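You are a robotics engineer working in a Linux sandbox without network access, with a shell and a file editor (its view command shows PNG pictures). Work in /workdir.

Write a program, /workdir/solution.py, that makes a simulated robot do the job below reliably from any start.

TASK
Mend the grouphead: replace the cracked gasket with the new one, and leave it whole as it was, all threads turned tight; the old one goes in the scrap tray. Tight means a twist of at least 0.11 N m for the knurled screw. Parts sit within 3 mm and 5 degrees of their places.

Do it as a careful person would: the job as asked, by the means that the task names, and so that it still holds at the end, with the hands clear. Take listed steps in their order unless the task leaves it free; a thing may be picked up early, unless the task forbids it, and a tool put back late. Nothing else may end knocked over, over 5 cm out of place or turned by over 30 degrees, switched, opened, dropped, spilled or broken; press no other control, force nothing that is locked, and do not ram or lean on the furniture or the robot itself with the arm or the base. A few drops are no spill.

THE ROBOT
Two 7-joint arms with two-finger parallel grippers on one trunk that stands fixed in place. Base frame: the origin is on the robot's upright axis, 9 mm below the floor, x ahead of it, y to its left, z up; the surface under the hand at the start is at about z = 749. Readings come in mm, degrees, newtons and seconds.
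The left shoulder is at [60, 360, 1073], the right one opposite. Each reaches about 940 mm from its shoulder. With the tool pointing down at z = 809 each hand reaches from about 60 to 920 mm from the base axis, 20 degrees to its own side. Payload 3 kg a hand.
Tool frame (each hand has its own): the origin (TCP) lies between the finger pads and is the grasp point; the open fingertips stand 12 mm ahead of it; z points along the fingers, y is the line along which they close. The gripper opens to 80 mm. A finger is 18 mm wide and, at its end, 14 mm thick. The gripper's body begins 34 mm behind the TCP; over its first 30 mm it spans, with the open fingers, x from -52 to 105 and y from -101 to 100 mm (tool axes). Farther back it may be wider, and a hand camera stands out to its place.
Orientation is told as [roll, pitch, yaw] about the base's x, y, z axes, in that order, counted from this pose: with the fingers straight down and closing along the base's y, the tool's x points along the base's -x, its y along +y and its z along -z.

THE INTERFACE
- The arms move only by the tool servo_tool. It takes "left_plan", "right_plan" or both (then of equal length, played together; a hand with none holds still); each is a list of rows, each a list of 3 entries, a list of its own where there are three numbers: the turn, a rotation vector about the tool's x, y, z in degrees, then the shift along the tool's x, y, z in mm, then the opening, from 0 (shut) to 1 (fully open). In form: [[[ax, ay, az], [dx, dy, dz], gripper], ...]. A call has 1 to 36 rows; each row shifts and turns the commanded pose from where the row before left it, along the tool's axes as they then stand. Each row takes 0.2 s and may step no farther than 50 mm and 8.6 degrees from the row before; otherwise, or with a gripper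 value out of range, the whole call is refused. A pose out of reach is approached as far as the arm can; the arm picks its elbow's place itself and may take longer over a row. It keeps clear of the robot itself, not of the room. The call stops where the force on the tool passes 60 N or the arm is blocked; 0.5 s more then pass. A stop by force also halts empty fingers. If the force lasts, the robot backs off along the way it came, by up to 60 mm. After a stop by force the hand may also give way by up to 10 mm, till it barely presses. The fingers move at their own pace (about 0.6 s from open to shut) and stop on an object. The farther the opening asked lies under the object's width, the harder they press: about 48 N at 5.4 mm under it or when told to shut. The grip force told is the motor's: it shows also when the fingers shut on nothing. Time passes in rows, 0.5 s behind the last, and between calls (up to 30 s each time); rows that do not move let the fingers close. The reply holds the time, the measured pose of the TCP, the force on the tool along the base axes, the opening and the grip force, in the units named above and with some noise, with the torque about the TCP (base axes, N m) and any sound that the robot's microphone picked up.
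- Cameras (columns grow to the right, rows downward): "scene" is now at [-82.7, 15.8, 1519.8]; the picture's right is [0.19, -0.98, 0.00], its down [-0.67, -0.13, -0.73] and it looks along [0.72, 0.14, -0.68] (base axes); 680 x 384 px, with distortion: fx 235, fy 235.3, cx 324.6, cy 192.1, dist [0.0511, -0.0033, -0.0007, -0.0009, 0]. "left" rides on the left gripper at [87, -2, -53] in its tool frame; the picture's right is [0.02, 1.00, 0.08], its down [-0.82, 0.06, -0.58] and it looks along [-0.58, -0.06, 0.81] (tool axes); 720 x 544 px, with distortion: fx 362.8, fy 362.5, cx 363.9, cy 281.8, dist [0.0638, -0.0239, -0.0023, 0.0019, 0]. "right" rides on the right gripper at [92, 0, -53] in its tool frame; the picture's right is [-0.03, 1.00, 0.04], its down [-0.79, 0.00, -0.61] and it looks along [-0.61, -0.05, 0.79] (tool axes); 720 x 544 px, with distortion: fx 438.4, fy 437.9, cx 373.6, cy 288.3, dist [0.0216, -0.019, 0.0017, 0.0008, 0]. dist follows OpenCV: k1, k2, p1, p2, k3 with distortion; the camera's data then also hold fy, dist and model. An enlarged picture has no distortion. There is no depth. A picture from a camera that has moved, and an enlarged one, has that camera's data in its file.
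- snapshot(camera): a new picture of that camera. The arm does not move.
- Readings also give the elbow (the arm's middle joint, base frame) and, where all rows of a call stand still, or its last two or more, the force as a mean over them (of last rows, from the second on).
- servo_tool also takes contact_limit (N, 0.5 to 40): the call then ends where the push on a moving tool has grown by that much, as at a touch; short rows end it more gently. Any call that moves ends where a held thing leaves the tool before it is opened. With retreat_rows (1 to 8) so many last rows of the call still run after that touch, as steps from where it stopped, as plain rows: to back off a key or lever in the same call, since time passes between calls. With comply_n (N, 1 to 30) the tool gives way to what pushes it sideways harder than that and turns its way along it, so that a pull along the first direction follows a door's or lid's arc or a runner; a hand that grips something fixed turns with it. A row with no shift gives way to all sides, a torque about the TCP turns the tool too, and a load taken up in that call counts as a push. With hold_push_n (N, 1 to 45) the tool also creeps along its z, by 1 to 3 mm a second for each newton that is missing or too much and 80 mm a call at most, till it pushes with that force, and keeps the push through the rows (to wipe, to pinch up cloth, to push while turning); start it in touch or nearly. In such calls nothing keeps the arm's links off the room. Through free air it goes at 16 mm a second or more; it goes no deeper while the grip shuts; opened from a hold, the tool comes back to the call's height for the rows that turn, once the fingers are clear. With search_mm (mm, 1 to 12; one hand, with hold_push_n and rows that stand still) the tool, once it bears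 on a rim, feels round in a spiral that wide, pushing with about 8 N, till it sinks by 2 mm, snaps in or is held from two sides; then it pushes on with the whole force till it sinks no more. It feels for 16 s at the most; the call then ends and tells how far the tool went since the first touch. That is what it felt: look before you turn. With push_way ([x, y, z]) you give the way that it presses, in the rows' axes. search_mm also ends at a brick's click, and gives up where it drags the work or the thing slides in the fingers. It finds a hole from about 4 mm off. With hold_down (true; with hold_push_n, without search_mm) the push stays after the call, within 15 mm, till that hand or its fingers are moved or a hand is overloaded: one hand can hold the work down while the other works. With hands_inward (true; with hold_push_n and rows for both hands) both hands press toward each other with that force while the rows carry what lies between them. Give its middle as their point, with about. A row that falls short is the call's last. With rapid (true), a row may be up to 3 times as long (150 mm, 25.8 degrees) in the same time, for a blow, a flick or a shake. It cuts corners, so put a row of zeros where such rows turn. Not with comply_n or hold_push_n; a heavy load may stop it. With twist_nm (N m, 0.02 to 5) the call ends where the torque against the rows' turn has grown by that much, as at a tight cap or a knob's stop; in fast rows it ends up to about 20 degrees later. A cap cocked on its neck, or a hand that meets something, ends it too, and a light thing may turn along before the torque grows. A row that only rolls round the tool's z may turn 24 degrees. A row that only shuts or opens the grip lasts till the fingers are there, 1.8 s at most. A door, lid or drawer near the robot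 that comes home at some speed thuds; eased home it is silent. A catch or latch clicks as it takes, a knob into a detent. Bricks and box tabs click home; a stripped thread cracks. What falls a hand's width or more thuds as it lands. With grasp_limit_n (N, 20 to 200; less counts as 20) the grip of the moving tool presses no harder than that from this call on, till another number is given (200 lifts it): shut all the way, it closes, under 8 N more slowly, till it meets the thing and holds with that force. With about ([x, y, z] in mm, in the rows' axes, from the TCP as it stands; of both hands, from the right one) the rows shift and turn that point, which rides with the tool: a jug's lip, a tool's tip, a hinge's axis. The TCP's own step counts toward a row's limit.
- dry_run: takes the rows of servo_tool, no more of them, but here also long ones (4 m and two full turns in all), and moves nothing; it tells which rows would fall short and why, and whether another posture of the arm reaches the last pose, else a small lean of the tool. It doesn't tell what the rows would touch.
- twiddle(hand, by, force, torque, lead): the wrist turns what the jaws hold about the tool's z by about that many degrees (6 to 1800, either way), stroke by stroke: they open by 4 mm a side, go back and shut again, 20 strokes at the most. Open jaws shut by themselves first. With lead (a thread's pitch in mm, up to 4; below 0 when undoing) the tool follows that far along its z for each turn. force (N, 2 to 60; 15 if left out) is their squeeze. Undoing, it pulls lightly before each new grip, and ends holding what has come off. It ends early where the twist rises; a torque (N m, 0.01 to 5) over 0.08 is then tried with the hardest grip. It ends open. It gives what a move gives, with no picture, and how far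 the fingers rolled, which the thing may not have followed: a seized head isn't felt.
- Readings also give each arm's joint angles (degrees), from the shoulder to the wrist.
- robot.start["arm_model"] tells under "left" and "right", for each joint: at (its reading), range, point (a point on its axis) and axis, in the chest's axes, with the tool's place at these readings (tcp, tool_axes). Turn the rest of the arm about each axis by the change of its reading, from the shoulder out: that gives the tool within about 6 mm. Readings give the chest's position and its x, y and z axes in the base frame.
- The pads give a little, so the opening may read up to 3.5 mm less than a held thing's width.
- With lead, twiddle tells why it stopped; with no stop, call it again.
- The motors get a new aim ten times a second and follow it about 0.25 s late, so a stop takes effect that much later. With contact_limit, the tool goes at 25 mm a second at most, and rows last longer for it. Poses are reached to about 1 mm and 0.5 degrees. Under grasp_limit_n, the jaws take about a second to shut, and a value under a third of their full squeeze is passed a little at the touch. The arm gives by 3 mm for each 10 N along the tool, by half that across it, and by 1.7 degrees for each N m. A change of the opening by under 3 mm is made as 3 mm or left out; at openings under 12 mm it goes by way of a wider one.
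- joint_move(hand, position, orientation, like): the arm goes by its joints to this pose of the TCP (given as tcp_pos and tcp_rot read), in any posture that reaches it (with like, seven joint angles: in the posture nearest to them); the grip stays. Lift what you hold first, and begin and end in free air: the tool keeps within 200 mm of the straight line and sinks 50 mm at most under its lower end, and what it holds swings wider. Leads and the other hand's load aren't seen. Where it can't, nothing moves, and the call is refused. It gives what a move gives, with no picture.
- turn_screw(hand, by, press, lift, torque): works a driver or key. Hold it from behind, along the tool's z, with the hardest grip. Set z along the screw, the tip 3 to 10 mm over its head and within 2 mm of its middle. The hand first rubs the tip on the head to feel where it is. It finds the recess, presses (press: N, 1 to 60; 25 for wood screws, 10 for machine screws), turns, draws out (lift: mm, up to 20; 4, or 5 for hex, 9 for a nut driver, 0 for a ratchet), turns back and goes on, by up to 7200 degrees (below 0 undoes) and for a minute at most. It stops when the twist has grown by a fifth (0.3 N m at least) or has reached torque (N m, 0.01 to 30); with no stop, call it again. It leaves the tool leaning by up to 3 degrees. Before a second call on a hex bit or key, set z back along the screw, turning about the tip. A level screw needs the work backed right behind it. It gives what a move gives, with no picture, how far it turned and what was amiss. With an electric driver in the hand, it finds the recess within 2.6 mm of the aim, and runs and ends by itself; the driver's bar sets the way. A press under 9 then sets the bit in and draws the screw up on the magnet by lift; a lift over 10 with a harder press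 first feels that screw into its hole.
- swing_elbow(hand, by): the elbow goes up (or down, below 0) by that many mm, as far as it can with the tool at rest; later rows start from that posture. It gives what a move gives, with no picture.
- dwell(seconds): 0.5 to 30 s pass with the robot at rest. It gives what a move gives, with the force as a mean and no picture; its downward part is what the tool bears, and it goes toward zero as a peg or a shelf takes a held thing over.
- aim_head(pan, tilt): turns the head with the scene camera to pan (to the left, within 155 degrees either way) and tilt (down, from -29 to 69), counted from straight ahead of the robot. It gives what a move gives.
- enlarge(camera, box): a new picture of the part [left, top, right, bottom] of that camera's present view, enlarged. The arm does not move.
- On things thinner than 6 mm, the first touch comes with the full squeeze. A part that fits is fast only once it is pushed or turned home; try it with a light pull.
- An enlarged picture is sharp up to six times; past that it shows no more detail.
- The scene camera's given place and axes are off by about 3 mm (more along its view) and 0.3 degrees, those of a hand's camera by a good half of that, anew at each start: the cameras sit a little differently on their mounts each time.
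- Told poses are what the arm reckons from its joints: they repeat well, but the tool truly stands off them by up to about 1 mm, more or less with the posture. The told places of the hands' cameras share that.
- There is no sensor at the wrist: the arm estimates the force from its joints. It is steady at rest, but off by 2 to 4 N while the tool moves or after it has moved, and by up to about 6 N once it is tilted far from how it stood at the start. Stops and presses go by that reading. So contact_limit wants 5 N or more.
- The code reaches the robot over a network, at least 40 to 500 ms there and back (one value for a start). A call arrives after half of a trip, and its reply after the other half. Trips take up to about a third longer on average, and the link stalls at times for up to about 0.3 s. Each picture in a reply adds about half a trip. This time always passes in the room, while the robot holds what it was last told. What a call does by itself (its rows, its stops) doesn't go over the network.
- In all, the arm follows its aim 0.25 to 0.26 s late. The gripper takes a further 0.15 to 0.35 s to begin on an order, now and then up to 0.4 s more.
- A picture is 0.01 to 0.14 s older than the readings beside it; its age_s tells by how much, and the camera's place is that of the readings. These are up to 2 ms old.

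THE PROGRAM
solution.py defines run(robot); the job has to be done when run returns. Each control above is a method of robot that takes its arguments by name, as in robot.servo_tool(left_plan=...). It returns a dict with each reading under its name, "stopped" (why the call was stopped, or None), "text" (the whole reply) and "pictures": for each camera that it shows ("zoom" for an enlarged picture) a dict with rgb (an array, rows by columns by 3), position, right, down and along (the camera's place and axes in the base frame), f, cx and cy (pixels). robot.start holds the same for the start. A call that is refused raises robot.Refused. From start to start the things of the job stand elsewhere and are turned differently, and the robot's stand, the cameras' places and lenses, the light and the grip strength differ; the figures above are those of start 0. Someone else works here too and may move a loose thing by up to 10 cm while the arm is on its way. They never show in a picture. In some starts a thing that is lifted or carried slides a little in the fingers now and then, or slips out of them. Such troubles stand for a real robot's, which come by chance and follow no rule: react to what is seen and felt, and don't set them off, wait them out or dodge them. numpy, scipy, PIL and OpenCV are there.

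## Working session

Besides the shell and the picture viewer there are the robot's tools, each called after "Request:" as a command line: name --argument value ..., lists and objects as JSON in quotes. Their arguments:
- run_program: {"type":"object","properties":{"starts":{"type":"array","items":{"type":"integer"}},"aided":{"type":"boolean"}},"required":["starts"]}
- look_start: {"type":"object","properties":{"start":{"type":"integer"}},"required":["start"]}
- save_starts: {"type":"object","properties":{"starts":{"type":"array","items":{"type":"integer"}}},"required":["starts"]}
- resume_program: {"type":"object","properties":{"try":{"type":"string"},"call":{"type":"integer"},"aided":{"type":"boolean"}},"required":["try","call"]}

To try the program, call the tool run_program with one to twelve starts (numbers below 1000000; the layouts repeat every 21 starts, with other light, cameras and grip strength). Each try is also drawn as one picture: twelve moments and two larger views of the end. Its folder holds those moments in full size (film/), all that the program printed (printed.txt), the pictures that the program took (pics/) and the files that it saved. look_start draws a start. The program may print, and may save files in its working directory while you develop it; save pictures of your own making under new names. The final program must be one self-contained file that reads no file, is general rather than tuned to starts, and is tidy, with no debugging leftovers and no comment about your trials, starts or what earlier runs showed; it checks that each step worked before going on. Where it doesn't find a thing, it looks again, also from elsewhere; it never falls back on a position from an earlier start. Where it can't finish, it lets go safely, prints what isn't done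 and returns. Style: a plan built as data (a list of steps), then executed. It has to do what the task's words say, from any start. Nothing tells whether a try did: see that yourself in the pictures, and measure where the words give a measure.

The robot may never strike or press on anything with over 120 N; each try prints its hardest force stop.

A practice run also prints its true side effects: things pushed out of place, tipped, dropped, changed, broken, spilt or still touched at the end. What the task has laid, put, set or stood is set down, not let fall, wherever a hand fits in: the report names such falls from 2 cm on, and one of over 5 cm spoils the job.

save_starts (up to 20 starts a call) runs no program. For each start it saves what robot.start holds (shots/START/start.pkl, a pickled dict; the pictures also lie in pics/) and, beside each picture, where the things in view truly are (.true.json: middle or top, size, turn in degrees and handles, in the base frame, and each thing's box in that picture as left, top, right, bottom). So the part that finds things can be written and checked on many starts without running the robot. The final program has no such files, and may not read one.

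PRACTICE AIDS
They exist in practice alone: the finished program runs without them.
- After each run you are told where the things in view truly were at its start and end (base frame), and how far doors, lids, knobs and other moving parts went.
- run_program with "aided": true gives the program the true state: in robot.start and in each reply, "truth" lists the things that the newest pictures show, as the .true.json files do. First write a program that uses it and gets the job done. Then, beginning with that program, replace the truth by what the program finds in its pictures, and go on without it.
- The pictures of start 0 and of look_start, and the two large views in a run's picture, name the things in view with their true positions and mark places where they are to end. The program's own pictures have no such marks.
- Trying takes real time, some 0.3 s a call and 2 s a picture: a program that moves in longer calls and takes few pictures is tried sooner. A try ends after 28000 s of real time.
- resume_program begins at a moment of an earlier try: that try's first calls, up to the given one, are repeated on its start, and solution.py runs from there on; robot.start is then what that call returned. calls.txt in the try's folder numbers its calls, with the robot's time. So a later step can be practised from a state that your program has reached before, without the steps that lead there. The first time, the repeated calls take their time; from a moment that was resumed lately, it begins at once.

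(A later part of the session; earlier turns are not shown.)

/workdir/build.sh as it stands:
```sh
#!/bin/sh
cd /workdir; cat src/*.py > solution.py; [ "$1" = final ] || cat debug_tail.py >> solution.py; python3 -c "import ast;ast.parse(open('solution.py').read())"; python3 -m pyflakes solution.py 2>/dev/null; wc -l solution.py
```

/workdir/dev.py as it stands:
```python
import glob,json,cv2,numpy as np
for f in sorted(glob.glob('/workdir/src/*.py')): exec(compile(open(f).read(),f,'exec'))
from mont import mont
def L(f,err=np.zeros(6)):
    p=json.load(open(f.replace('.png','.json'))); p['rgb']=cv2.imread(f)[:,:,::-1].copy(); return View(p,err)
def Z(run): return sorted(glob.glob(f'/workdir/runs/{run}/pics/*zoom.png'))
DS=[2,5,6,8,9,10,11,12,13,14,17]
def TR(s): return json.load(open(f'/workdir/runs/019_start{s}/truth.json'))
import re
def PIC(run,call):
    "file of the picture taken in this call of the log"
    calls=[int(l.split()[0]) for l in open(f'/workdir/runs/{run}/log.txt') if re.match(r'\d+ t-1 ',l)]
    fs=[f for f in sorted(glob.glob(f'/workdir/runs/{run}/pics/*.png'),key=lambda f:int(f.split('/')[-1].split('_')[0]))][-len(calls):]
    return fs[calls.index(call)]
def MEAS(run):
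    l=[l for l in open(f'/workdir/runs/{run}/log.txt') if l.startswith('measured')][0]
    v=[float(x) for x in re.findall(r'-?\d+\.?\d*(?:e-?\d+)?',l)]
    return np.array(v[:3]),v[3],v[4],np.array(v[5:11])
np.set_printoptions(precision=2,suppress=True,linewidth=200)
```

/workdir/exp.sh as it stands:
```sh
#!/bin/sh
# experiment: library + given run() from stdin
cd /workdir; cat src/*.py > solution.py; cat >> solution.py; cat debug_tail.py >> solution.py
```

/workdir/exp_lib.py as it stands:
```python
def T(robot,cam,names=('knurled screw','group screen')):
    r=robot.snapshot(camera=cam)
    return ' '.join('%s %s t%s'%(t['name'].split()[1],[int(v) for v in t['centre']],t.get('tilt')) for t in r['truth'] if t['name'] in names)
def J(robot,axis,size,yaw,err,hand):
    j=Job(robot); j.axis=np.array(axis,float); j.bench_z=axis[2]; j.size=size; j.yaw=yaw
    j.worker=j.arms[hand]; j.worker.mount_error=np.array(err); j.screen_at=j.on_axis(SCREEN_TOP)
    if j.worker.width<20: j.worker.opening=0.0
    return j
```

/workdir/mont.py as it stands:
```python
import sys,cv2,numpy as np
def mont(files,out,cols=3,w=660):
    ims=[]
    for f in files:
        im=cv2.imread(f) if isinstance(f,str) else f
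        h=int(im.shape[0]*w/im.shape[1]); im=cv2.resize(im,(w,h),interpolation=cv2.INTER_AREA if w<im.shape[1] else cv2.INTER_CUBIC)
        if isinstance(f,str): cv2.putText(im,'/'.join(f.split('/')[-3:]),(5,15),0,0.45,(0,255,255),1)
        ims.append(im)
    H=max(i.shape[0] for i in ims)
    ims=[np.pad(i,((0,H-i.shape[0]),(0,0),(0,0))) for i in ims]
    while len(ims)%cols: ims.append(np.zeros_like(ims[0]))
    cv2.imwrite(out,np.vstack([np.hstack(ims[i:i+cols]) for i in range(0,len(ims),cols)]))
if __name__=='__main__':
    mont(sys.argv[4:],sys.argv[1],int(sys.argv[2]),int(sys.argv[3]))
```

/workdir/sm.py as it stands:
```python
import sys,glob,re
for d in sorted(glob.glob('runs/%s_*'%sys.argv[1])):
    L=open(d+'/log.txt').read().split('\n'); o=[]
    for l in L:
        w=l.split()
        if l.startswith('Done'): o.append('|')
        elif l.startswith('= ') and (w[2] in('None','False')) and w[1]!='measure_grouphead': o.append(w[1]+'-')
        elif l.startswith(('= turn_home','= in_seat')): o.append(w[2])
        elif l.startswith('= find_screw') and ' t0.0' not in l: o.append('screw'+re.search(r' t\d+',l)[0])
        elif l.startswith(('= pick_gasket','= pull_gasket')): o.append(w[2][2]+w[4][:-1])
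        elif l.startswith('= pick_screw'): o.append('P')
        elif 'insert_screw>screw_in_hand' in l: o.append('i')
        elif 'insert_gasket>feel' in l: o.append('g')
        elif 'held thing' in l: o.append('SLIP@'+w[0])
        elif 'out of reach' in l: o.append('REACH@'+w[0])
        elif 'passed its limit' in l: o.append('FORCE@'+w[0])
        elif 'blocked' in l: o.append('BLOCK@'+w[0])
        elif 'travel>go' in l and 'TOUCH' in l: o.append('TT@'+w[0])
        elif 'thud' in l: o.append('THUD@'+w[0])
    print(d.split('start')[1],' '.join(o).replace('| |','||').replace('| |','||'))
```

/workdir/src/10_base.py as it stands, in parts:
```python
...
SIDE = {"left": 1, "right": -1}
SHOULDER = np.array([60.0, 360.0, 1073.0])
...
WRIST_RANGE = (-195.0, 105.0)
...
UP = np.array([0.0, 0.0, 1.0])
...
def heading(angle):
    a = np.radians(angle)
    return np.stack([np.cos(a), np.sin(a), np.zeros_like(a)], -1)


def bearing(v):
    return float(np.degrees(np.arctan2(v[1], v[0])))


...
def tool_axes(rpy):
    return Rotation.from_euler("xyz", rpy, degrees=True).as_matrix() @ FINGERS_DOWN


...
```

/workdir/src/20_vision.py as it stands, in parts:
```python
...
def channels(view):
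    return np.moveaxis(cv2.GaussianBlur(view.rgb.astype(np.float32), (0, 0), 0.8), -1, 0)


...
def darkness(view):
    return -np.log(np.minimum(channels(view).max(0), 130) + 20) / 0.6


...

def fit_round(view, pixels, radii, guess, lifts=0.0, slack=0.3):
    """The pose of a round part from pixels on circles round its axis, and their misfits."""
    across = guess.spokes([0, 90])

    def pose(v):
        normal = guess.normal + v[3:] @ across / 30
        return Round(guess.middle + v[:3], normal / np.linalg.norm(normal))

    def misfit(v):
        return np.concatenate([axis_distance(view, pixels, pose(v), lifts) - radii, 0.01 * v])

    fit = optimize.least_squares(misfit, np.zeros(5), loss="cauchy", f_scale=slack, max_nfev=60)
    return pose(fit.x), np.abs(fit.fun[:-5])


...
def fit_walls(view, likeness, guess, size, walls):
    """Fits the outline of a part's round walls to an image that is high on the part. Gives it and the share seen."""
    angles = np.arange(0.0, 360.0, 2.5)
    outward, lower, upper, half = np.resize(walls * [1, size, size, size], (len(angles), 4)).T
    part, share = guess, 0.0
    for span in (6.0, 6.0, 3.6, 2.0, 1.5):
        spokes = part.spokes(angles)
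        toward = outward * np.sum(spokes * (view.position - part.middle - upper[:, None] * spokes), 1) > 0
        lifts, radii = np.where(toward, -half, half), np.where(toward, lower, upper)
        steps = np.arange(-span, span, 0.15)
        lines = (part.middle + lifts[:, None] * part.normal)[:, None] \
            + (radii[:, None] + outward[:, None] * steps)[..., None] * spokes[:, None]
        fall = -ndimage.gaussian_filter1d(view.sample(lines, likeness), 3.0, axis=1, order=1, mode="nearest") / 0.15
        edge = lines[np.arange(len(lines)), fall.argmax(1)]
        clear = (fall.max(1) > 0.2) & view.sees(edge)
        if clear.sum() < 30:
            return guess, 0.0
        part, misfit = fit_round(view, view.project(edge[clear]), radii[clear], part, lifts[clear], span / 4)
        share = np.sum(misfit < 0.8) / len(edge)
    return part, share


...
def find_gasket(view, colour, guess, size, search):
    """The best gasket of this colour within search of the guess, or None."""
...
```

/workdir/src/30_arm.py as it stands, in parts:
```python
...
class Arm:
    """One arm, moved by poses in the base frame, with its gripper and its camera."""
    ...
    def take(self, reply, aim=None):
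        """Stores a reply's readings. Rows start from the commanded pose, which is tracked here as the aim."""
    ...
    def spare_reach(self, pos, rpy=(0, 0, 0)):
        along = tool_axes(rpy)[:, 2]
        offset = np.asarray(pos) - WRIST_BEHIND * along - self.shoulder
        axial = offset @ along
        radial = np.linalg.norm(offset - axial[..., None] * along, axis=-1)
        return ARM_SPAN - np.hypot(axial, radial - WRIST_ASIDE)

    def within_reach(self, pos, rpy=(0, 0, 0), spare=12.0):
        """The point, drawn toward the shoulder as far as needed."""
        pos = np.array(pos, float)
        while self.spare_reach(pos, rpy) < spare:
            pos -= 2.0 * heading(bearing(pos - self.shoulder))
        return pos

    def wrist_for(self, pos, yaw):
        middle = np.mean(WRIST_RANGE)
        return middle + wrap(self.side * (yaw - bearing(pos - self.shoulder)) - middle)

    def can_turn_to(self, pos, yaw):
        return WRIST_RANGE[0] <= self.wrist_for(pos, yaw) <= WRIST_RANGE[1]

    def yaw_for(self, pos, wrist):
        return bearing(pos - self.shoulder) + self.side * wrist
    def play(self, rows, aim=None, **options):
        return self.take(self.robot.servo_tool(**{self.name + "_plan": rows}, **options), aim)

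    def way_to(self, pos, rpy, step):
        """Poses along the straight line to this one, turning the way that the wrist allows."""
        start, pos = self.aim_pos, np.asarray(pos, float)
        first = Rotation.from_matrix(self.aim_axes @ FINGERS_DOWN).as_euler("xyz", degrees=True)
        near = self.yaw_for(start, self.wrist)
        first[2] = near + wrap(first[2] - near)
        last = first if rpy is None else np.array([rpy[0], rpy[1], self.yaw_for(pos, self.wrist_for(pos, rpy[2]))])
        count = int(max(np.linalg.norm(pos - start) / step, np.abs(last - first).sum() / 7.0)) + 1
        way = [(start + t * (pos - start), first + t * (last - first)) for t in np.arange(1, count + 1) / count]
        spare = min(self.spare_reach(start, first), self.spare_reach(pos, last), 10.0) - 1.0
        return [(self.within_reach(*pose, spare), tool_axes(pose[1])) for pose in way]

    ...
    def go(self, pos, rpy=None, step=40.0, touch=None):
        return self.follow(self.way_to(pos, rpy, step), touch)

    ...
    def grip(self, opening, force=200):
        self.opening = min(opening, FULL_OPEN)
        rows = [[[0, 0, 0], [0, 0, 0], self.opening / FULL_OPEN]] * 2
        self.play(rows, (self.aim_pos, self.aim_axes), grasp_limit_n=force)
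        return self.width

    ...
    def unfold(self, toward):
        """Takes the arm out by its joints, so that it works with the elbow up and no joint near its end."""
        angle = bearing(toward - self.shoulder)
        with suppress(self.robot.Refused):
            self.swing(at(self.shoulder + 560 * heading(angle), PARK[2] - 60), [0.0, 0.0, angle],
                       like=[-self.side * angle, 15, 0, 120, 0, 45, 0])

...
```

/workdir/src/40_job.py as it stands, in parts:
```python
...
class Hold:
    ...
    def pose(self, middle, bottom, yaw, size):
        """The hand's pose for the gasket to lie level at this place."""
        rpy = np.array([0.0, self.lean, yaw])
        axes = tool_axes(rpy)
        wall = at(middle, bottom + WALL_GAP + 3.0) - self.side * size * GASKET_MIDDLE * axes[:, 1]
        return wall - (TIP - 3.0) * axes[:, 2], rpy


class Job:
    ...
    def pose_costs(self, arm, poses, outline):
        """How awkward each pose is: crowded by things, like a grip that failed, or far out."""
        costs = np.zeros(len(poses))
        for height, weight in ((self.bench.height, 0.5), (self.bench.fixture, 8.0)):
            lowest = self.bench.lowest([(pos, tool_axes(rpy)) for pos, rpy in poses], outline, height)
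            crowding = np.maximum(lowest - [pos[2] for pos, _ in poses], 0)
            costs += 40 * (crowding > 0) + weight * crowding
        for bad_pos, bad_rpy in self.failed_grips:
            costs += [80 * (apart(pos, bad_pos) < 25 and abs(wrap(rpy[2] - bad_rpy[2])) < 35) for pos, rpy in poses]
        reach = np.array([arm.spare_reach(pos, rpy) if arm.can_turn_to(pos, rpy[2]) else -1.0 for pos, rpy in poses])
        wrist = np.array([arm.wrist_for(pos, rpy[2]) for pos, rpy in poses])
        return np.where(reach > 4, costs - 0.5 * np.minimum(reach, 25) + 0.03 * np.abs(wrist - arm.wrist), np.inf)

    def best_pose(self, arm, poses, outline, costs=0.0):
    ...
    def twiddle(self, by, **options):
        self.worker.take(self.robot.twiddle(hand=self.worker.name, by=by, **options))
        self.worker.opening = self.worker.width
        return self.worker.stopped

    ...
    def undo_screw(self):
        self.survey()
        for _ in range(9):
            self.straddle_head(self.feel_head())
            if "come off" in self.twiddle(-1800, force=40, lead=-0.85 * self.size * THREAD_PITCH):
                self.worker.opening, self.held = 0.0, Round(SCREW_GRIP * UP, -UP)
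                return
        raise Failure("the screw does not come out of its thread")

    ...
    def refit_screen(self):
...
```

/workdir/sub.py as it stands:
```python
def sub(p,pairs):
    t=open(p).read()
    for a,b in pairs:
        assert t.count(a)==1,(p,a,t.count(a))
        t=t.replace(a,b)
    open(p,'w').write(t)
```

```bash
cd /workdir && cat > /tmp/e.py <<'E'
import sys,re; sys.path.insert(0,'/workdir')
from sub import sub
sub('src/20_vision.py',[('''    return -np.log(np.minimum(channels(view).max(0), 130) + 20) / 0.6
''','''    r, g, _ = channels(view)
    return -np.log(np.clip(np.maximum(2.2 * g - 1.2 * r, 2 * (r - g)), 0, 160) + 20) / 0.6
'''),
('def fit_round(view, pixels, radii, guess, lifts=0.0, slack=0.3):','def fit_round(view, pixels, radii, guess, lifts=0.0, slack=0.3, stiffness=0.01):'),
('- radii, 0.01 * v])','- radii, 0.01 * v[:3], stiffness * v[3:]])'),
('    for span in (6.0, 6.0, 3.6, 2.0, 1.5):','    for span, stiffness in ((6.0, 1.0), (6.0, 0.5), (3.6, 0.1), (2.0, 0.01), (1.5, 0.01)):'),
('lifts[clear], span / 4)','lifts[clear], span / 4, stiffness)'),
])
sub('src/40_job.py',[('''        for _ in range(9):
            self.refit_screen()''','''        for _ in range(24):
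            self.refit_screen()''')])
E
python3 /tmp/e.py; python3 t_dark.py | grep -E '/[0-9][0-9],|/[5-9],'; cat > /tmp/t.py <<'E'
import sys; sys.path.insert(0,'/workdir')
from dev import *
run='047_start137'; ax,size,yaw,err=MEAS(run)
print(find_gasket(L(PIC(run,217),err),redness,np.array([825,154,746.]),size,110.), find_gasket(L(PIC(run,219),err),redness,np.array([784,131,804.]),size,25.))
E
python3 /tmp/t.py; sed -n '/fit the new/,/put back the screen/p' runs/052_start200/log.txt | grep -E '^=|look_at>travel>go|snapshot|enlarge' | grep -v 'survey snap\|find_tray' | sed 's/refit_screen>//;s/see_screen>screen_near>look_at>//' | cut -c1-80 | sed -n 14,60p
```

```text
204 S84/3,81/3,84/3, M99/0,98/0,99/0, M100/0,98/0,100/0, T96/1,95/1,96/1, M96/0,90/0,96/0, M97/1,86/48,97/1,
Round(middle=array([783.74, 131.42, 804.1 ]), normal=array([-0.  , -0.26,  0.97])) Round(middle=array([783.98, 131.45, 802.91]), normal=array([-0.  , -0.25,  0.97]))
= find_screen (R([620.47 183.58 758.21] t0.2 b45) #256 #256)
= see_screen R([620.24 183.67 758.68] t0.0 b0)
= pick_screen True
= carry False
= carry False
= deliver False
231 t540 travel>go  l [784.0, 127.2, 870.5] [-0.1, -0.1, -18.0] w10.0 F[1.3, -2.
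233 t-1 look>enlarged enlarge 
= find_screen None
234 t545 travel>go  l [783.8, 127.1, 870.7] [0.0, 0.2, -88.0] w80.0 F[0.6, -0.3,
235 t-1 look>enlarged enlarge 
= find_screen None
= find_upturned_screen None
236 t548 travel>go  l [783.7, 127.7, 908.8] [-0.1, -0.2, -17.6] w80.0 F[1.4, -1.
237 t-1 look>enlarged enlarge 
= find_screen None
238 t552 travel>go  l [783.9, 127.9, 909.0] [0.1, 0.0, -87.9] w80.0 F[0.4, -0.5,
239 t-1 look>enlarged enlarge 
= find_screen None
= find_upturned_screen R([670.12 117.35 739.9 ] t171.4 b43)
240 t555 travel>go  l [670.6, 116.9, 869.8] [0.1, 0.1, -21.6] w80.0 F[4.0, -1.6,
241 t-1 look>enlarged enlarge 
= find_screen None
242 t558 travel>go  l [670.5, 116.5, 870.0] [-0.1, -0.1, -91.8] w80.0 F[1.9, -1.
243 t-1 look>enlarged enlarge 
= find_screen None
= find_upturned_screen R([674.14 118.66 740.91] t174.9 b87)
= see_screen R([674.18 119.75 743.29] t180.0 b-180)
244 t559 see_post>look_at>travel>go  l [783.3, 127.7, 870.6] [-0.3, 0.1, -108.0]
245 t-1 see_post>look_at>look>enlarged enlarge 
= find_post [783.7  126.96 814.17]
246 t565 see_post>look_at>travel>go  l [783.8, 127.6, 869.9] [-0.2, 0.0, 72.5] w
247 t-1 see_post>look_at>look>enlarged enlarge 
= find_post [783.9  127.86 814.17]
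252 t-1 survey>enlarged enlarge 
254 t576 travel>go  l [673.4, 118.9, 870.5] [-0.1, 0.1, -21.6] w80.0 F[1.4, -1.3
255 t-1 look>enlarged enlarge 
= find_screen None
256 t579 travel>go  l [673.4, 119.3, 869.2] [-0.1, -0.1, -91.9] w80.0 F[1.7, -0.
257 t-1 look>enlarged enlarge 
= find_screen None
= find_upturned_screen R([673.91 117.89 740.85] t174.7 b86)
= see_screen R([674.   119.05 743.29] t180.0 b-180)
= pick_screen True
= carry True
= deliver True
286 t651 travel>go  l [630.2, 40.3, 870.7] [-0.1, 0.0, -29.0] w80.0 F[0.4, -0.3,
```

```bash
cd /workdir; ./build.sh
```

```text
1518 solution.py
```

Request:
run_program --starts '[211,212,213,214,215,216,217,218,219,220,221,222]'

```text
start 211: the program ran to its end; ended at 1291 s after 393 calls; force stops 0; side effects: none; picture: runs/053_start211/film.png
truly, at the start (base frame, mm): new gasket middle [782.0, -208.0, 741.0], turned 16.0 degrees; group screen middle [810.0, 168.0, 797.0], turned -83.0 degrees; knurled screw middle [810.0, 168.0, 804.0], turned -83.0 degrees; cracked gasket middle [810.0, 168.0, 786.0], turned -83.0 degrees; scrap tray top [744.0, 414.0, 741.0], turned -94.0 degrees; scrap tray middle [744.0, 414.0, 751.0], turned -94.0 degrees; screw holder middle [735.0, -51.0, 744.0], turned -68.0 degrees; returned grouphead middle [834.0, 171.0, 773.0], turned -83.0 degrees
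truly, at the end (base frame, mm): new gasket middle [809.0, 170.0, 786.0], turned 23.0 degrees; group screen middle [810.0, 169.0, 797.0], turned -162.0 degrees; knurled screw middle [809.0, 169.0, 804.0], turned -62.0 degrees; cracked gasket middle [746.0, 411.0, 745.0], turned -43.0 degrees; scrap tray top [744.0, 414.0, 741.0], turned -94.0 degrees
Done: clear the hands.

start 212: the program ran to its end; ended at 409 s after 103 calls; force stops 0; side effects: none; picture: runs/053_start212/film.png
truly, at the start (base frame, mm): 
truly, at the end (base frame, mm): new gasket middle [806.0, -184.0, 738.0], turned -17.0 degrees; group screen middle [782.0, -9.0, 797.0], turned -76.0 degrees; knurled screw middle [661.0, -112.0, 743.0], turned 159.0 degrees; cracked gasket middle [782.0, -9.0, 785.0], turned -75.0 degrees; scrap tray top [711.0, 248.0, 737.0], turned -67.0 degrees
Stopped: the screen lies out of reach. Not done: lift off the screen; take out the cracked gasket; put the cra

start 213: the program ran to its end; ended at 866 s after 312 calls; force stops 0; side effects: none; picture: runs/053_start213/film.png
truly, at the start (base frame, mm): new gasket middle [733.0, -170.0, 753.0], turned 93.0 degrees; group screen middle [769.0, 90.0, 816.0], turned -78.0 degrees; knurled screw middle [769.0, 90.0, 825.0], turned -78.0 degrees; cracked gasket middle [769.0, 90.0, 803.0], turned -78.0 degrees; scrap tray top [719.0, 311.0, 753.0], turned -77.0 degrees; screw holder middle [671.0, -96.0, 757.0], turned -63.0 degrees; returned grouphead middle [795.0, 96.0, 790.0], turned -78.0 degrees; scrap tray middle [719.0, 311.0, 762.0], turned -77.0 degrees
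truly, at the end (base frame, mm): new gasket middle [768.0, 90.0, 803.0], turned 46.0 degrees; group screen middle [769.0, 89.0, 816.0], turned -78.0 degrees; knurled screw middle [768.0, 89.0, 825.0], turned 4.0 degrees; cracked gasket middle [721.0, 308.0, 757.0], turned -32.0 degrees; scrap tray top [720.0, 311.0, 753.0], turned -77.0 degrees
Done: clear the hands.

start 214: the program ran to its end; ended at 1543 s after 588 calls; force stops 0; side effects: none; picture: runs/053_start214/film.png
truly, at the start (base frame, mm): new gasket middle [647.0, -290.0, 753.0], turned -68.0 degrees; group screen middle [775.0, -10.0, 816.0], turned -96.0 degrees; knurled screw middle [775.0, -10.0, 825.0], turned -96.0 degrees; cracked gasket middle [775.0, -10.0, 804.0], turned -96.0 degrees; scrap tray top [763.0, 245.0, 752.0], turned -77.0 degrees; screw holder middle [625.0, -165.0, 757.0], turned -40.0 degrees; scrap tray middle [763.0, 245.0, 762.0], turned -77.0 degrees; returned grouphead middle [802.0, -13.0, 790.0], turned -96.0 degrees
truly, at the end (base frame, mm): new gasket middle [775.0, -10.0, 804.0], turned -84.0 degrees; group screen middle [774.0, -10.0, 816.0], turned -96.0 degrees; knurled screw middle [775.0, -10.0, 825.0], turned -13.0 degrees; cracked gasket middle [764.0, 248.0, 757.0], turned -82.0 degrees; scrap tray top [763.0, 245.0, 752.0], turned -77.0 degrees
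Done: clear the hands.

start 215: the program ran to its end; ended at 901 s after 320 calls; force stops 0; side effects: none; picture: runs/053_start215/film.png
truly, at the start (base frame, mm): new gasket middle [857.0, -161.0, 747.0], turned 165.0 degrees; group screen middle [791.0, 78.0, 808.0], turned -83.0 degrees; knurled screw middle [791.0, 78.0, 816.0], turned -83.0 degrees; cracked gasket middle [791.0, 78.0, 796.0], turned -83.0 degrees; scrap tray top [754.0, 337.0, 747.0], turned -77.0 degrees; screw holder middle [711.0, -117.0, 751.0], turned -62.0 degrees; scrap tray middle [754.0, 337.0, 756.0], turned -77.0 degrees
truly, at the end (base frame, mm): new gasket middle [791.0, 79.0, 796.0], turned 158.0 degrees; group screen middle [791.0, 79.0, 808.0], turned -84.0 degrees; knurled screw middle [791.0, 78.0, 816.0], turned -4.0 degrees; cracked gasket middle [757.0, 334.0, 751.0], turned -32.0 degrees; scrap tray top [754.0, 337.0, 747.0], turned -77.0 degrees
Done: clear the hands.

start 216: the program ran to its end; ended at 280 s after 88 calls; force stops 0; side effects: none; picture: runs/053_start216/film.png
truly, at the start (base frame, mm): new gasket middle [813.0, -184.0, 748.0], turned -122.0 degrees; group screen middle [793.0, -33.0, 812.0], turned -90.0 degrees; knurled screw middle [793.0, -33.0, 820.0], turned -90.0 degrees; cracked gasket middle [793.0, -33.0, 799.0], turned -90.0 degrees; scrap tray top [775.0, 194.0, 748.0], turned -104.0 degrees; scrap tray middle [775.0, 194.0, 757.0], turned -104.0 degrees; screw holder middle [700.0, -205.0, 752.0], turned -137.0 degrees; returned grouphead middle [820.0, -33.0, 785.0], turned -90.0 degrees
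truly, at the end (base frame, mm): new gasket middle [813.0, -184.0, 748.0], turned -122.0 degrees; group screen middle [793.0, -34.0, 812.0], turned -90.0 degrees; knurled screw middle [645.0, -305.0, 754.0], turned -130.0 degrees; cracked gasket middle [793.0, -34.0, 799.0], turned -90.0 degrees; scrap tray top [775.0, 194.0, 748.0], turned -104.0 degrees
Stopped: the screen lies out of reach. Not done: lift off the screen; take out the cracked gasket; put the cra

start 217: the program ran to its end; ended at 916 s after 326 calls; force stops 0; side effects: none; picture: runs/053_start217/film.png
truly, at the start (base frame, mm): new gasket middle [825.0, -123.0, 745.0], turned 34.0 degrees; group screen middle [778.0, 88.0, 802.0], turned -79.0 degrees; knurled screw middle [778.0, 88.0, 810.0], turned -79.0 degrees; cracked gasket middle [778.0, 88.0, 790.0], turned -79.0 degrees; scrap tray top [722.0, 319.0, 745.0], turned -60.0 degrees; scrap tray middle [722.0, 319.0, 755.0], turned -60.0 degrees; screw holder middle [676.0, -133.0, 748.0], turned -39.0 degrees; returned grouphead middle [802.0, 93.0, 778.0], turned -79.0 degrees
truly, at the end (base frame, mm): new gasket middle [778.0, 86.0, 790.0], turned 25.0 degrees; group screen middle [777.0, 88.0, 802.0], turned -140.0 degrees; knurled screw middle [777.0, 87.0, 810.0], turned -101.0 degrees; cracked gasket middle [722.0, 314.0, 749.0], turned -105.0 degrees; scrap tray top [722.0, 319.0, 745.0], turned -60.0 degrees
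Done: clear the hands.

start 218: the program ran to its end; ended at 1040 s after 370 calls; force stops 0; side effects: none; picture: runs/053_start218/film.png
truly, at the start (base frame, mm): new gasket middle [903.0, -219.0, 752.0], turned -131.0 degrees; group screen middle [790.0, -77.0, 813.0], turned -87.0 degrees; knurled screw middle [790.0, -77.0, 821.0], turned -87.0 degrees; cracked gasket middle [790.0, -77.0, 800.0], turned -87.0 degrees; scrap tray top [773.0, 160.0, 751.0], turned -98.0 degrees; screw holder middle [741.0, -265.0, 773.0], turned 111.0 degrees; scrap tray middle [773.0, 160.0, 760.0], turned -98.0 degrees; returned grouphead middle [816.0, -76.0, 787.0], turned -87.0 degrees
truly, at the end (base frame, mm): new gasket middle [790.0, -78.0, 800.0], turned -145.0 degrees; group screen middle [790.0, -77.0, 813.0], turned -87.0 degrees; knurled screw middle [790.0, -77.0, 821.0], turned 142.0 degrees; cracked gasket middle [773.0, 160.0, 755.0], turned -93.0 degrees; scrap tray top [776.0, 161.0, 751.0], turned -98.0 degrees
Done: clear the hands.

start 219: the program ran to its end; ended at 1107 s after 436 calls; force stops 0; side effects: none; picture: runs/053_start219/film.png
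truly, at the start (base frame, mm): new gasket middle [865.0, -214.0, 750.0], turned -60.0 degrees; group screen middle [779.0, -74.0, 809.0], turned -81.0 degrees; knurled screw middle [779.0, -74.0, 816.0], turned -81.0 degrees; cracked gasket middle [779.0, -74.0, 797.0], turned -81.0 degrees; scrap tray top [711.0, 170.0, 749.0], turned -92.0 degrees; scrap tray middle [711.0, 170.0, 759.0], turned -92.0 degrees; screw holder middle [753.0, -272.0, 770.0], turned 102.0 degrees
truly, at the end (base frame, mm): new gasket middle [778.0, -74.0, 797.0], turned -83.0 degrees; group screen middle [779.0, -74.0, 809.0], turned -8.0 degrees; knurled screw middle [779.0, -74.0, 816.0], turned -111.0 degrees; cracked gasket middle [708.0, 169.0, 753.0], turned -88.0 degrees; scrap tray top [711.0, 170.0, 749.0], turned -92.0 degrees
Done: clear the hands.

start 220: the program ran to its end; ended at 938 s after 359 calls; force stops 0; side effects: none; picture: runs/053_start220/film.png
truly, at the start (base frame, mm): new gasket middle [859.0, -396.0, 753.0], turned -179.0 degrees; group screen middle [781.0, -137.0, 812.0], turned -94.0 degrees; knurled screw middle [781.0, -137.0, 820.0], turned -94.0 degrees; cracked gasket middle [781.0, -137.0, 800.0], turned -94.0 degrees; scrap tray top [764.0, 110.0, 753.0], turned -93.0 degrees; screw holder middle [694.0, -334.0, 757.0], turned -142.0 degrees; scrap tray middle [764.0, 110.0, 762.0], turned -93.0 degrees; returned grouphead middle [806.0, -138.0, 787.0], turned -94.0 degrees
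truly, at the end (base frame, mm): new gasket middle [780.0, -136.0, 800.0], turned 166.0 degrees; group screen middle [780.0, -136.0, 812.0], turned -92.0 degrees; knurled screw middle [780.0, -136.0, 820.0], turned 77.0 degrees; cracked gasket middle [761.0, 107.0, 757.0], turned -100.0 degrees; scrap tray top [765.0, 110.0, 753.0], turned -93.0 degrees; screw holder middle [694.0, -334.0, 757.0], turned -142.0 degrees
Done: clear the hands.

start 221: the program ran to its end; ended at 922 s after 318 calls; force stops 0; side effects: none; picture: runs/053_start221/film.png
truly, at the start (base frame, mm): new gasket middle [802.0, -117.0, 747.0], turned 68.0 degrees; group screen middle [784.0, 129.0, 807.0], turned -75.0 degrees; knurled screw middle [784.0, 129.0, 816.0], turned -75.0 degrees; cracked gasket middle [784.0, 129.0, 795.0], turned -75.0 degrees; scrap tray top [725.0, 356.0, 747.0], turned -74.0 degrees; scrap tray middle [725.0, 356.0, 757.0], turned -74.0 degrees; screw holder middle [682.0, -42.0, 750.0], turned -64.0 degrees
truly, at the end (base frame, mm): new gasket middle [784.0, 130.0, 795.0], turned 82.0 degrees; group screen middle [784.0, 130.0, 807.0], turned -77.0 degrees; knurled screw middle [784.0, 129.0, 816.0], turned 75.0 degrees; cracked gasket middle [728.0, 353.0, 751.0], turned -30.0 degrees; scrap tray top [725.0, 356.0, 747.0], turned -74.0 degrees
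Done: clear the hands.

start 222: the program ran to its end; ended at 842 s after 335 calls; force stops 0; side effects: none; picture: runs/053_start222/film.png
truly, at the start (base frame, mm): new gasket middle [684.0, -436.0, 747.0], turned -149.0 degrees; group screen middle [753.0, -141.0, 809.0], turned -94.0 degrees; knurled screw middle [753.0, -141.0, 818.0], turned -94.0 degrees; cracked gasket middle [753.0, -141.0, 797.0], turned -94.0 degrees; scrap tray top [737.0, 122.0, 747.0], turned -84.0 degrees; scrap tray middle [737.0, 122.0, 757.0], turned -84.0 degrees; screw holder middle [606.0, -316.0, 751.0], turned -97.0 degrees
truly, at the end (base frame, mm): new gasket middle [752.0, -142.0, 797.0], turned -145.0 degrees; group screen middle [753.0, -141.0, 809.0], turned -95.0 degrees; knurled screw middle [753.0, -141.0, 818.0], turned -7.0 degrees; cracked gasket middle [736.0, 120.0, 751.0], turned -89.0 degrees; scrap tray top [737.0, 122.0, 747.0], turned -84.0 degrees; screw holder middle [606.0, -316.0, 751.0], turned -97.0 degrees
Done: clear the hands.
```

```bash
cd /workdir; python3 sm.py 053; cat > /tmp/t.py <<'E'
import sys; sys.path.insert(0,'/workdir')
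from dev import *
class A(Arm):
    def __init__(s,n): s.side=SIDE[n]; s.shoulder=SHOULDER*[1,s.side,1]
for run in ('053_start212','053_start216','053_start214'):
    ax,size,yaw,err=MEAS(run); a=A('right')
    print(run,ax,a.spare_reach(ax+size*74*UP),a.spare_reach(ax+size*125*UP))
E
python3 /tmp/t.py; tail -5 runs/053_start216/log.txt | cut -c1-170;  tail -3 runs/053_start216/joints.txt; tail -4 runs/053_start212/log.txt | cut -c1-170
```

```text
211 |||| SLIP@102 carry- deliver- find_screen- find_screen- find_upturned_screen- | find_post- l0 in_seat- || find_post- r8 l0 g True | find_post- | P i | 0.21 ||
212 |||| REACH@Stopped:
213 ||||| l0 in_seat- || r0 l0 g True || P i | 0.28 ||
214 ||| SLIP@73 carry- screw t90 || r0 in_seat- | find_gasket- l0 | r0 SLIP@210 carry- insert_gasket- True || screw t91 P SLIP@265 carry- find_screw- screw t52 P pick_screw- find_screw- screw t87 P screw t52 P SLIP@386 carry- find_screw- screw t90 P SLIP@420 carry- screw t90 P screw t52 P SLIP@471 carry- screw t51 P P i | 0.24 ||
215 ||||| l0 in_seat- || r0 l0 g True || P i | 0.28 ||
216 |||| REACH@Stopped:
217 ||||| l0 in_seat- || r8 l0 g g g True || P i | 0.27 ||
218 ||||| r0 in_seat- | find_gasket- l0 | r24 r0 g g True || P i | 0.25 ||
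219 ||||| r0 in_seat- | find_gasket- l0 | r8 r0 g True || pick_screw- find_screw- screw t90 P screw t53 P P i | 0.28 ||
220 ||||| r0 in_seat- | find_gasket- l0 | r0 r0 g True || P i | 0.30 ||
221 ||| SLIP@71 carry- || l0 in_seat- || r16 l0 g True || P i | 0.21 ||
222 ||||| r0 in_seat- | find_gasket- l0 | r0 g True || P i | 0.28 ||
053_start212 [782.31  -8.67 733.13] 0.32369300326035955 2.726798857898075
053_start216 [792.4  -33.24 742.37] 2.5664520979632925 3.9647236990667807
053_start214 [774.46 -10.17 747.59] 9.357032314911407 10.354613653968272
= find_screen (R([792.68 -33.66 817.88] t0.1 b-19) #256 #256)
= see_screen R([792.28 -33.83 818.4 ] t0.0 b0)
Stopped: the screen lies out of reach. Not done: lift off the screen; take out the cracked gasket; put the cracked gasket in the scrap tray; fit the new gasket; put back 
87 t276 clear_hands>park>rise>go  r [783.0, -36.9, 930.5] [0.1, -0.1, 24.1] w79.9 F[-0.1, 2.3, 1.5] M0.00 e1169  
88 t280 clear_hands>park>go  r [398.6, -519.5, 1028.7] [0.0, -0.1, 0.2] w79.9 F[1.1, 0.2, 0.6] M0.10 e1388  
85 right [21.8, 60.7, 4.4, 50.9, -3.9, 68.5, 1.3] [351.0, -237.2, 1156.1]
87 right [21.9, 58.2, 4.5, 48.7, -3.8, 73.1, 1.3] [347.0, -237.9, 1169.0]
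88 right [-9.1, -28.9, -16.0, 153.1, -9.3, 55.1, -18.0] [-26.0, -369.1, 1387.9]
= see_screen R([782.01  -8.58 804.7 ] t0.0 b0)
Stopped: the screen lies out of reach. Not done: lift off the screen; take out the cracked gasket; put the cracked gasket in the scrap tray; fit the new gasket; put back 
102 t403 clear_hands>park>rise>go  r [773.5, -14.9, 929.0] [-0.1, -0.1, 26.0] w79.8 F[0.7, 0.2, -1.6] M-0.07 e1167  
103 t408 clear_hands>park>go  r [401.2, -519.9, 1030.9] [-0.2, 0.1, -0.1] w79.8 F[0.4, 1.0, -0.6] M-0.12 e1383  
```

```bash
cd /workdir && (cat exp_lib.py; cat <<'E'
def run(robot):
    j=Job(robot); a=j.arms[1]; a.unfold(np.array([800,-500,0.]))
    for z,rpy in ((860,(0,0,-10)),(805,(0,0,-10)),(770,(0,0,-10)),(770,(0,0,120)),(775,(0,-24,-10))):
        p=a.within_reach(np.array([1000,-520.,z]),rpy,15); a.go(p,rpy,20.)
        a.go(p+45*heading(-10.),rpy,3.)
        print('Stopped %s %s spare %.1f %s'%(a.pos,a.rpy,a.spare_reach(a.pos,rpy),a.stopped[:40]))
        a.go(p,rpy,10.)
E
) | ./exp.sh
```

```text
(no output)
```

Request:
resume_program --try "053_start216" --call 8

```text
start 216: the program ran to its end; ended at 49 s after 20 calls; force stops 0; side effects: none; picture: runs/054_start216/film.png
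truly, at the start (base frame, mm): new gasket middle [813.0, -184.0, 748.0], turned -122.0 degrees; group screen middle [793.0, -33.0, 812.0], turned -90.0 degrees; knurled screw middle [793.0, -33.0, 820.0], turned -90.0 degrees; cracked gasket middle [793.0, -33.0, 799.0], turned -90.0 degrees; scrap tray top [775.0, 194.0, 748.0], turned -104.0 degrees; scrap tray middle [775.0, 194.0, 757.0], turned -104.0 degrees; screw holder middle [700.0, -205.0, 752.0], turned -137.0 degrees; returned grouphead middle [820.0, -33.0, 785.0], turned -90.0 degrees
truly, at the end (base frame, mm): new gasket middle [813.0, -184.0, 748.0], turned -122.0 degrees; group screen middle [793.0, -33.0, 812.0], turned -90.0 degrees; cracked gasket middle [793.0, -33.0, 799.0], turned -90.0 degrees; scrap tray top [775.0, 194.0, 748.0], turned -104.0 degrees; parts box middle [1108.0, -494.0, 784.0], turned -54.0 degrees; screw holder middle [700.0, -205.0, 752.0], turned -137.0 degrees; leaflet middle [1052.0, -92.0, 871.0], turned -80.0 degrees
Stopped [ 856.6 -495.6  860.8] [  0.1  -0.2 -10.2] spare -2.1 
Stopped [ 853.5 -495.1  803.8] [ 0.  -0.1 -9.8] spare -1.6 
Stopped [ 849.3 -495.1  770.5] [  0.    0.1 -10.3] spare -1.1 
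Stopped [ 849.5 -494.7  770.6] [ -0.1   0.  120.1] spare -1.3 
Stopped [ 918.3 -506.3  777.9] [ -0.4 -24.4  -9.8] spare -2.2
```

```bash
cd /workdir && cat > /tmp/e.py <<'E'
import sys,re; sys.path.insert(0,'/workdir')
from sub import sub
sub('src/30_arm.py',[('''    def wrist_for(self, pos, yaw):''','''    def stretched(self, pos, rpy):
        """The pose, with the tool leaning outward by up to three degrees where the arm's reach ends."""
        lean = np.clip(1.0 - self.spare_reach(pos, rpy) / 3, 0.0, 3.0) * heading(bearing(pos - self.shoulder) - 90.0)
        return pos, Rotation.from_rotvec(lean, degrees=True).as_matrix() @ tool_axes(rpy)

    def wrist_for(self, pos, yaw):'''),
('''        return [(self.within_reach(*pose, spare), tool_axes(pose[1])) for pose in way]''',
'''        return [self.stretched(self.within_reach(point, angles, spare), angles) for point, angles in way]''')])
sub('src/40_job.py',[('''        reach = np.array([arm.spare_reach(pos, rpy) if arm.can_turn_to(pos, rpy[2]) else -1.0 for pos, rpy in poses])
        wrist = np.array([arm.wrist_for(pos, rpy[2]) for pos, rpy in poses])
        return np.where(reach > 4, costs - 0.5 * np.minimum(reach, 25) + 0.03 * np.abs(wrist - arm.wrist), np.inf)
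''','''        reach = np.array([arm.spare_reach(pos, rpy) for pos, rpy in poses])
        wrist = np.array([arm.wrist_for(pos, rpy[2]) for pos, rpy in poses])
        costs += 10 * np.maximum(6 - reach, 0) - 0.5 * np.minimum(reach, 25) + 0.03 * np.abs(wrist - arm.wrist)
        return np.where((reach > -7) & (wrist >= WRIST_RANGE[0]) & (wrist <= WRIST_RANGE[1]), costs, np.inf)
''')])
sub('src/30_arm.py',[('''    def can_turn_to(self, pos, yaw):
        return WRIST_RANGE[0] <= self.wrist_for(pos, yaw) <= WRIST_RANGE[1]

''','')])
E
python3 /tmp/e.py; grep -n can_turn_to src/*.py; cat > t_twist.py <<'E'
import glob,re,sys,numpy as np
for d in sorted(sum([glob.glob('runs/%s_*'%a) for a in sys.argv[1:]],[])):
    L=open(d+'/log.txt').read().split('\n')
    M=[float(re.search(r' M(-?[\d.]+)',l)[1]) for l in L if 'turn_home>step' in l]
    tw=[l for l in L if 'tighten_screw>twiddle' in l]
    if M: print(d[-3:],'free',' '.join('%d'%round(100*m) for m in M[:7]),'|',' '.join('%d'%round(100*(m-np.mean(M[2:7]))) for m in M[7:]),'|',re.sub(r'.*e\d{4} ','',tw[-1])[:70])
E
python3 t_twist.py 052 053
```

```text
200 free -17 -14 2 -6 -11 -4 -9 | 20 7 14 12 29 29 20 | the twist at the wrist rose to the torque asked for fingers rolled: 73
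201 free 2 -6 -3 -8 -4 2 14 | 22 19 15 34 22 | the twist at the wrist rose to the torque asked for fingers rolled: 94
202 free -4 1 7 3 -5 5 -1 | 31 34 36 52 | the twist at the wrist rose to the torque asked for fingers rolled: 10
203 free 17 1 13 14 11 17 7 | 11 19 5 -4 -5 1 12 10 24 11 20 35 16 | the twist at the wrist rose to the torque asked for fingers rolled: 82
204 free -23 -18 -19 -13 -17 -3 -21 | 11 38 24 37 | the twist at the wrist rose to the torque asked for fingers rolled: 40
205 free -7 -3 0 2 -9 -10 -9 | 14 35 22 25 | the twist at the wrist rose to the torque asked for fingers rolled: 22
206 free 4 3 -6 6 -3 4 8 | -1 18 14 33 19 23 | the twist at the wrist rose to the torque asked for fingers rolled: 13
207 free -8 -16 -14 -5 0 -8 -17 | 29 18 -4 17 31 41 | the twist at the wrist rose to the torque asked for fingers rolled: 15
208 free 9 14 12 10 15 8 1 | 28 28 24 32 | the twist at the wrist rose to the torque asked for fingers rolled: 31
209 free -15 -3 -1 -8 -8 4 -1 | 10 32 30 31 | the twist at the wrist rose to the torque asked for fingers rolled: 84
210 free 2 1 5 8 14 15 14 | 22 13 5 12 14 13 15 21 31 36 | the twist at the wrist rose to the torque asked for fingers rolled: 36
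211 free -18 -11 1 12 -17 -5 0 | 19 23 12 29 18 14 2 1 14 -14 2 -54 3 25 1 9 | the twist at the wrist rose to the torque asked for fingers rolled: 18
213 free 5 -11 -8 -15 9 15 0 | 20 26 40 19 | the twist at the wrist rose to the torque asked for fingers rolled: 96
214 free 13 5 -9 5 15 1 2 | 18 15 38 17 | the twist at the wrist rose to the torque asked for fingers rolled: 61
215 free 21 10 12 18 12 5 10 | 3 30 23 31 | the twist at the wrist rose to the torque asked for fingers rolled: 47
217 free 25 29 30 23 22 26 22 | 21 3 22 1 0 25 21 34 | the twist at the wrist rose to the torque asked for fingers rolled: 96
218 free 3 -4 -5 -5 3 -3 -5 | 7 19 26 31 | the twist at the wrist rose to the torque asked for fingers rolled: 69
219 free 6 7 13 13 7 1 4 | 20 18 12 14 10 -2 7 0 0 19 27 36 | the twist at the wrist rose to the torque asked for fingers rolled: 98
220 free 3 2 7 4 2 6 8 | 23 30 39 13 | the twist at the wrist rose to the torque asked for fingers rolled: 94
221 free 5 18 0 4 7 4 6 | 15 8 4 9 1 4 20 11 21 10 22 25 17 15 18 13 | the twist at the wrist rose to the torque asked for fingers rolled: 76
222 free 13 6 8 9 11 2 5 | 10 1 21 16 21 0 17 -11 4 29 12 23 25 37 | the twist at the wrist rose to the torque asked for fingers rolled: 94
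```

```bash
cd /workdir; for s in 211 221; do grep -E 'measured|tighten_screw>twiddle|= feel_head' runs/053_start$s/log.txt | cut -c1-220 | sed 's/the twist at the wrist//'; grep -m1 turn_home runs/053_start$s/log.txt | cut -c1-100; done; (cat exp_lib.py; cat <<'E'
def run(robot):
    a=Arm(robot,'left')
    def tr():
        r=robot.snapshot(camera='left'); t=[x for x in r['truth'] if x['name']=='knurled screw']
        return t[0] if t else {}
    print(tr())
    def step(d=1.25):
        r=a.play([[[0,0,d],[0,0,0],a.opening/80]]*2); return a.twist
    op=a.opening
    for rep in range(3):
        print('free',[round(100*step()) for _ in range(8)])
        a.grip(0.0); print('grip',robot.dwell(seconds=0.5)['left_finger_force'],a.width)
        for k in range(5):
            m=[round(100*step()) for _ in range(4)]; t=tr(); print('X',a.rpy[2],m,t.get('turn',t.get('yaw')))
        a.grip(op); a.play([[[0,0,-14],[0,0,0],a.opening/80]]*5)
E
) | ./exp.sh
```

```text
measured [809.55 168.43 736.41] 0.9387560484128935 7.0 [-1.15 -0.93 -0.82  0.06  0.06  0.17]
= feel_head -0.29
= feel_head 1.91
= feel_head 4.21
= feel_head 5.91
= feel_head 6.01
304 t778 tighten_screw>twiddle twiddle l [810.5, 168.3, 821.1] [-0.1, 0.0, 144.9] w25.7 F[0.4, 0.8, 1.2] M-0.24 e1143  fingers rolled: 1120.0 strokes: 7
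= feel_head 3.21
313 t860 tighten_screw>twiddle twiddle l [809.3, 168.1, 819.3] [-0.6, -0.1, 144.9] w25.7 F[0.3, 0.8, 1.6] M-0.18 e1144  fingers rolled: 1120.0 strokes: 7
= feel_head 0.21
322 t947 tighten_screw>twiddle twiddle l [809.9, 168.0, 817.2] [0.0, -0.1, 2.2] w25.7 F[-0.3, 0.3, 0.5] M-0.23 e1156  fingers rolled: 508.0 strokes: 10
= feel_head -0.19
331 t1031 tighten_screw>twiddle twiddle l [809.7, 168.4, 818.5] [-0.2, 0.5, 147.4] w26.0 F[-0.5, 0.1, 0.6] M-0.11 e1144  fingers rolled: 760.0 strokes: 9
= feel_head 0.01
340 t1109 tighten_screw>twiddle twiddle l [809.9, 168.6, 818.5] [-0.3, 0.7, 136.6] w26.0 F[0.2, 0.6, 1.0] M0.07 e1143  fingers rolled: 761.0 strokes: 8
= feel_head -0.29
349 t1190 tighten_screw>twiddle twiddle l [808.5, 168.6, 818.8] [0.1, 0.8, -4.1] w25.7 F[-0.4, 1.2, 0.8] M-0.42 e1154  fingers rolled: 417.0 strokes: 8
= feel_head 0.01
358 t1240 tighten_screw>twiddle twiddle l [808.6, 169.2, 818.2] [0.0, -0.3, 168.6] w25.7 F[0.2, -0.8, 1.1] M-0.17 e1144  rose to the torque asked for fingers rolled: 182.0 strokes: 7
= feel_head 0.01
367 t1259 tighten_screw>turn_home>step  l [809.0, 168.0, 818.2] [0.1, 0.3, 4.2] w29.4 F[1.0, 0.3, 2.
measured [783.46 129.11 741.22] 1.0122344968088068 15.0 [-2.12 -1.28 -2.37  0.01  0.07  0.03]
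= feel_head -0.02
= feel_head 2.18
= feel_head 4.38
= feel_head 5.08
= feel_head 5.28
274 t787 tighten_screw>twiddle twiddle l [783.1, 128.6, 829.5] [-0.2, -0.2, 132.3] w28.1 F[0.8, 0.4, 0.6] M0.11 e1165  fingers rolled: 1140.0 strokes: 7
= feel_head 2.08
283 t861 tighten_screw>twiddle twiddle l [783.3, 128.4, 829.3] [-0.1, -0.1, -171.7] w28.1 F[-0.1, 0.3, -1.2] M0.09 e1172  rose to the torque asked for fingers rolled: 760.0 strokes: 6
= feel_head -0.02
292 t882 tighten_screw>turn_home>step  l [783.6, 129.3, 828.0] [0.0, -0.1, 12.6] w30.1 F[1.8, -0.7, 
```

Request:
resume_program --try "053_start211" --call 366 --aided true

```text
start 211: the program ran to its end; ended at 1371 s after 114 calls; force stops 0; side effects: the hand isn't clear of bg screw; picture: runs/055_start211/film.png
truly, at the start (base frame, mm): new gasket middle [782.0, -208.0, 741.0], turned 16.0 degrees; group screen middle [810.0, 168.0, 797.0], turned -83.0 degrees; knurled screw middle [810.0, 168.0, 804.0], turned -83.0 degrees; cracked gasket middle [810.0, 168.0, 786.0], turned -83.0 degrees; scrap tray top [744.0, 414.0, 741.0], turned -94.0 degrees; scrap tray middle [744.0, 414.0, 751.0], turned -94.0 degrees; screw holder middle [735.0, -51.0, 744.0], turned -68.0 degrees; returned grouphead middle [834.0, 171.0, 773.0], turned -83.0 degrees
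truly, at the end (base frame, mm): new gasket middle [809.0, 170.0, 786.0], turned 24.0 degrees; group screen middle [810.0, 169.0, 797.0], turned -164.0 degrees; knurled screw middle [810.0, 169.0, 804.0], turned -68.0 degrees; returned grouphead middle [834.0, 171.0, 773.0], turned -84.0 degrees; screw holder middle [735.0, -51.0, 744.0], turned -68.0 degrees; leaflet middle [1050.0, 280.0, 870.0], turned -77.0 degrees; scrap tray middle [744.0, 414.0, 751.0], turned -94.0 degrees
```

```bash
cd /workdir && grep -v '^[0-9]* t' runs/055_start211/log.txt | cut -c1-300; grep -il 'crack[s ]*\(sound\|heard\)\|sound\|heard' runs/05[23]*/log.txt
```

```text
{'name': 'knurled screw', 'centre': [809.0, 169.0, 804.0], 'size': [17.0, 17.0, 18.0], 'yaw': -52.0, 'tilt': 0, 'foot_top_z': [796.0, 813.0]}
free [-8, -10, -18, -19, 0, -15, -15, -4]
grip 67.3 14.8
X -22.7 [-15, 2, -2, 1] -57.0
X -33.1 [-10, 9, -8, 3] -58.0
X -42.8 [-6, -6, -20, -21] -58.0
X -52.6 [1, 21, 10, 2] -60.0
X -62.9 [-13, 0, 1, -5] -61.0
free [-17, -14, -29, -24, -18, -17, -19, -5]
grip 66.6 15.1
X -22.8 [9, 23, 14, 24] -62.0
X -33.0 [15, 19, 2, 7] -63.0
X -43.3 [14, -13, -14, -29] -63.0
X -52.4 [4, 13, 0, -9] -64.0
X -62.7 [-1, -1, 5, -18] -65.0
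free [-15, -6, -18, -17, -18, -1, -22, -9]
grip 67.2 14.8
X -22.5 [-10, 19, -4, 15] -65.0
X -32.7 [7, 3, -11, -4] -67.0
X -43.2 [16, -10, -3, -28] -67.0
X -52.6 [-22, -9, 4, 8] -67.0
X -62.7 [9, 21, 11, 10] -68.0
```

```bash
cd /workdir; grep -m1 turn_home runs/052_start202/log.txt | cut -c1-100; (cat exp_lib.py; cat <<'E'
def run(robot):
    a=Arm(robot,'left'); op=a.opening
    def yaw():
        r=robot.snapshot(camera='left'); return [int(x['yaw']) for x in r['truth'] if x['name']=='knurled screw'][0]
    def roll(d,n,**k):
        a.play([[[0,0,d/n],[0,0,0],a.opening/80]]*n,**k); return round(100*a.twist)
    print('X start',yaw(),a.rpy)
    roll(90,6); a.grip(0.0); m=[(roll(-5,3),yaw()) for _ in range(6)]; roll(-60,8); print('X undo',m,yaw()); a.grip(op)
    for f in (2,5,10,20):
        r=a.take(robot.twiddle(hand='left',by=130,force=f)); a.opening=a.width
        print('X twiddle',f,yaw(),a.stopped[:50],a.rpy[2],r['text'][-40:].replace('\n',' '))
    a.grip(op); roll(-120,8)
    print('X free',[roll(2.5,2) for _ in range(8)])
    a.grip(0.0); print('X grip',robot.dwell(seconds=0.5)['left_finger_force'],a.width)
    print('X',[(roll(2.5,2),yaw()) for _ in range(12)])
    print('X mid',[(roll(10,2),yaw()) for _ in range(3)])
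    print('X fast',[(roll(20,1),yaw()) for _ in range(2)])
    a.grip(op)
E
) | ./exp.sh
```

```text
296 t805 tighten_screw>turn_home>step  l [747.5, 180.2, 835.9] [0.0, 0.1, 11.0] w31.3 F[1.2, 0.9, 0.
```

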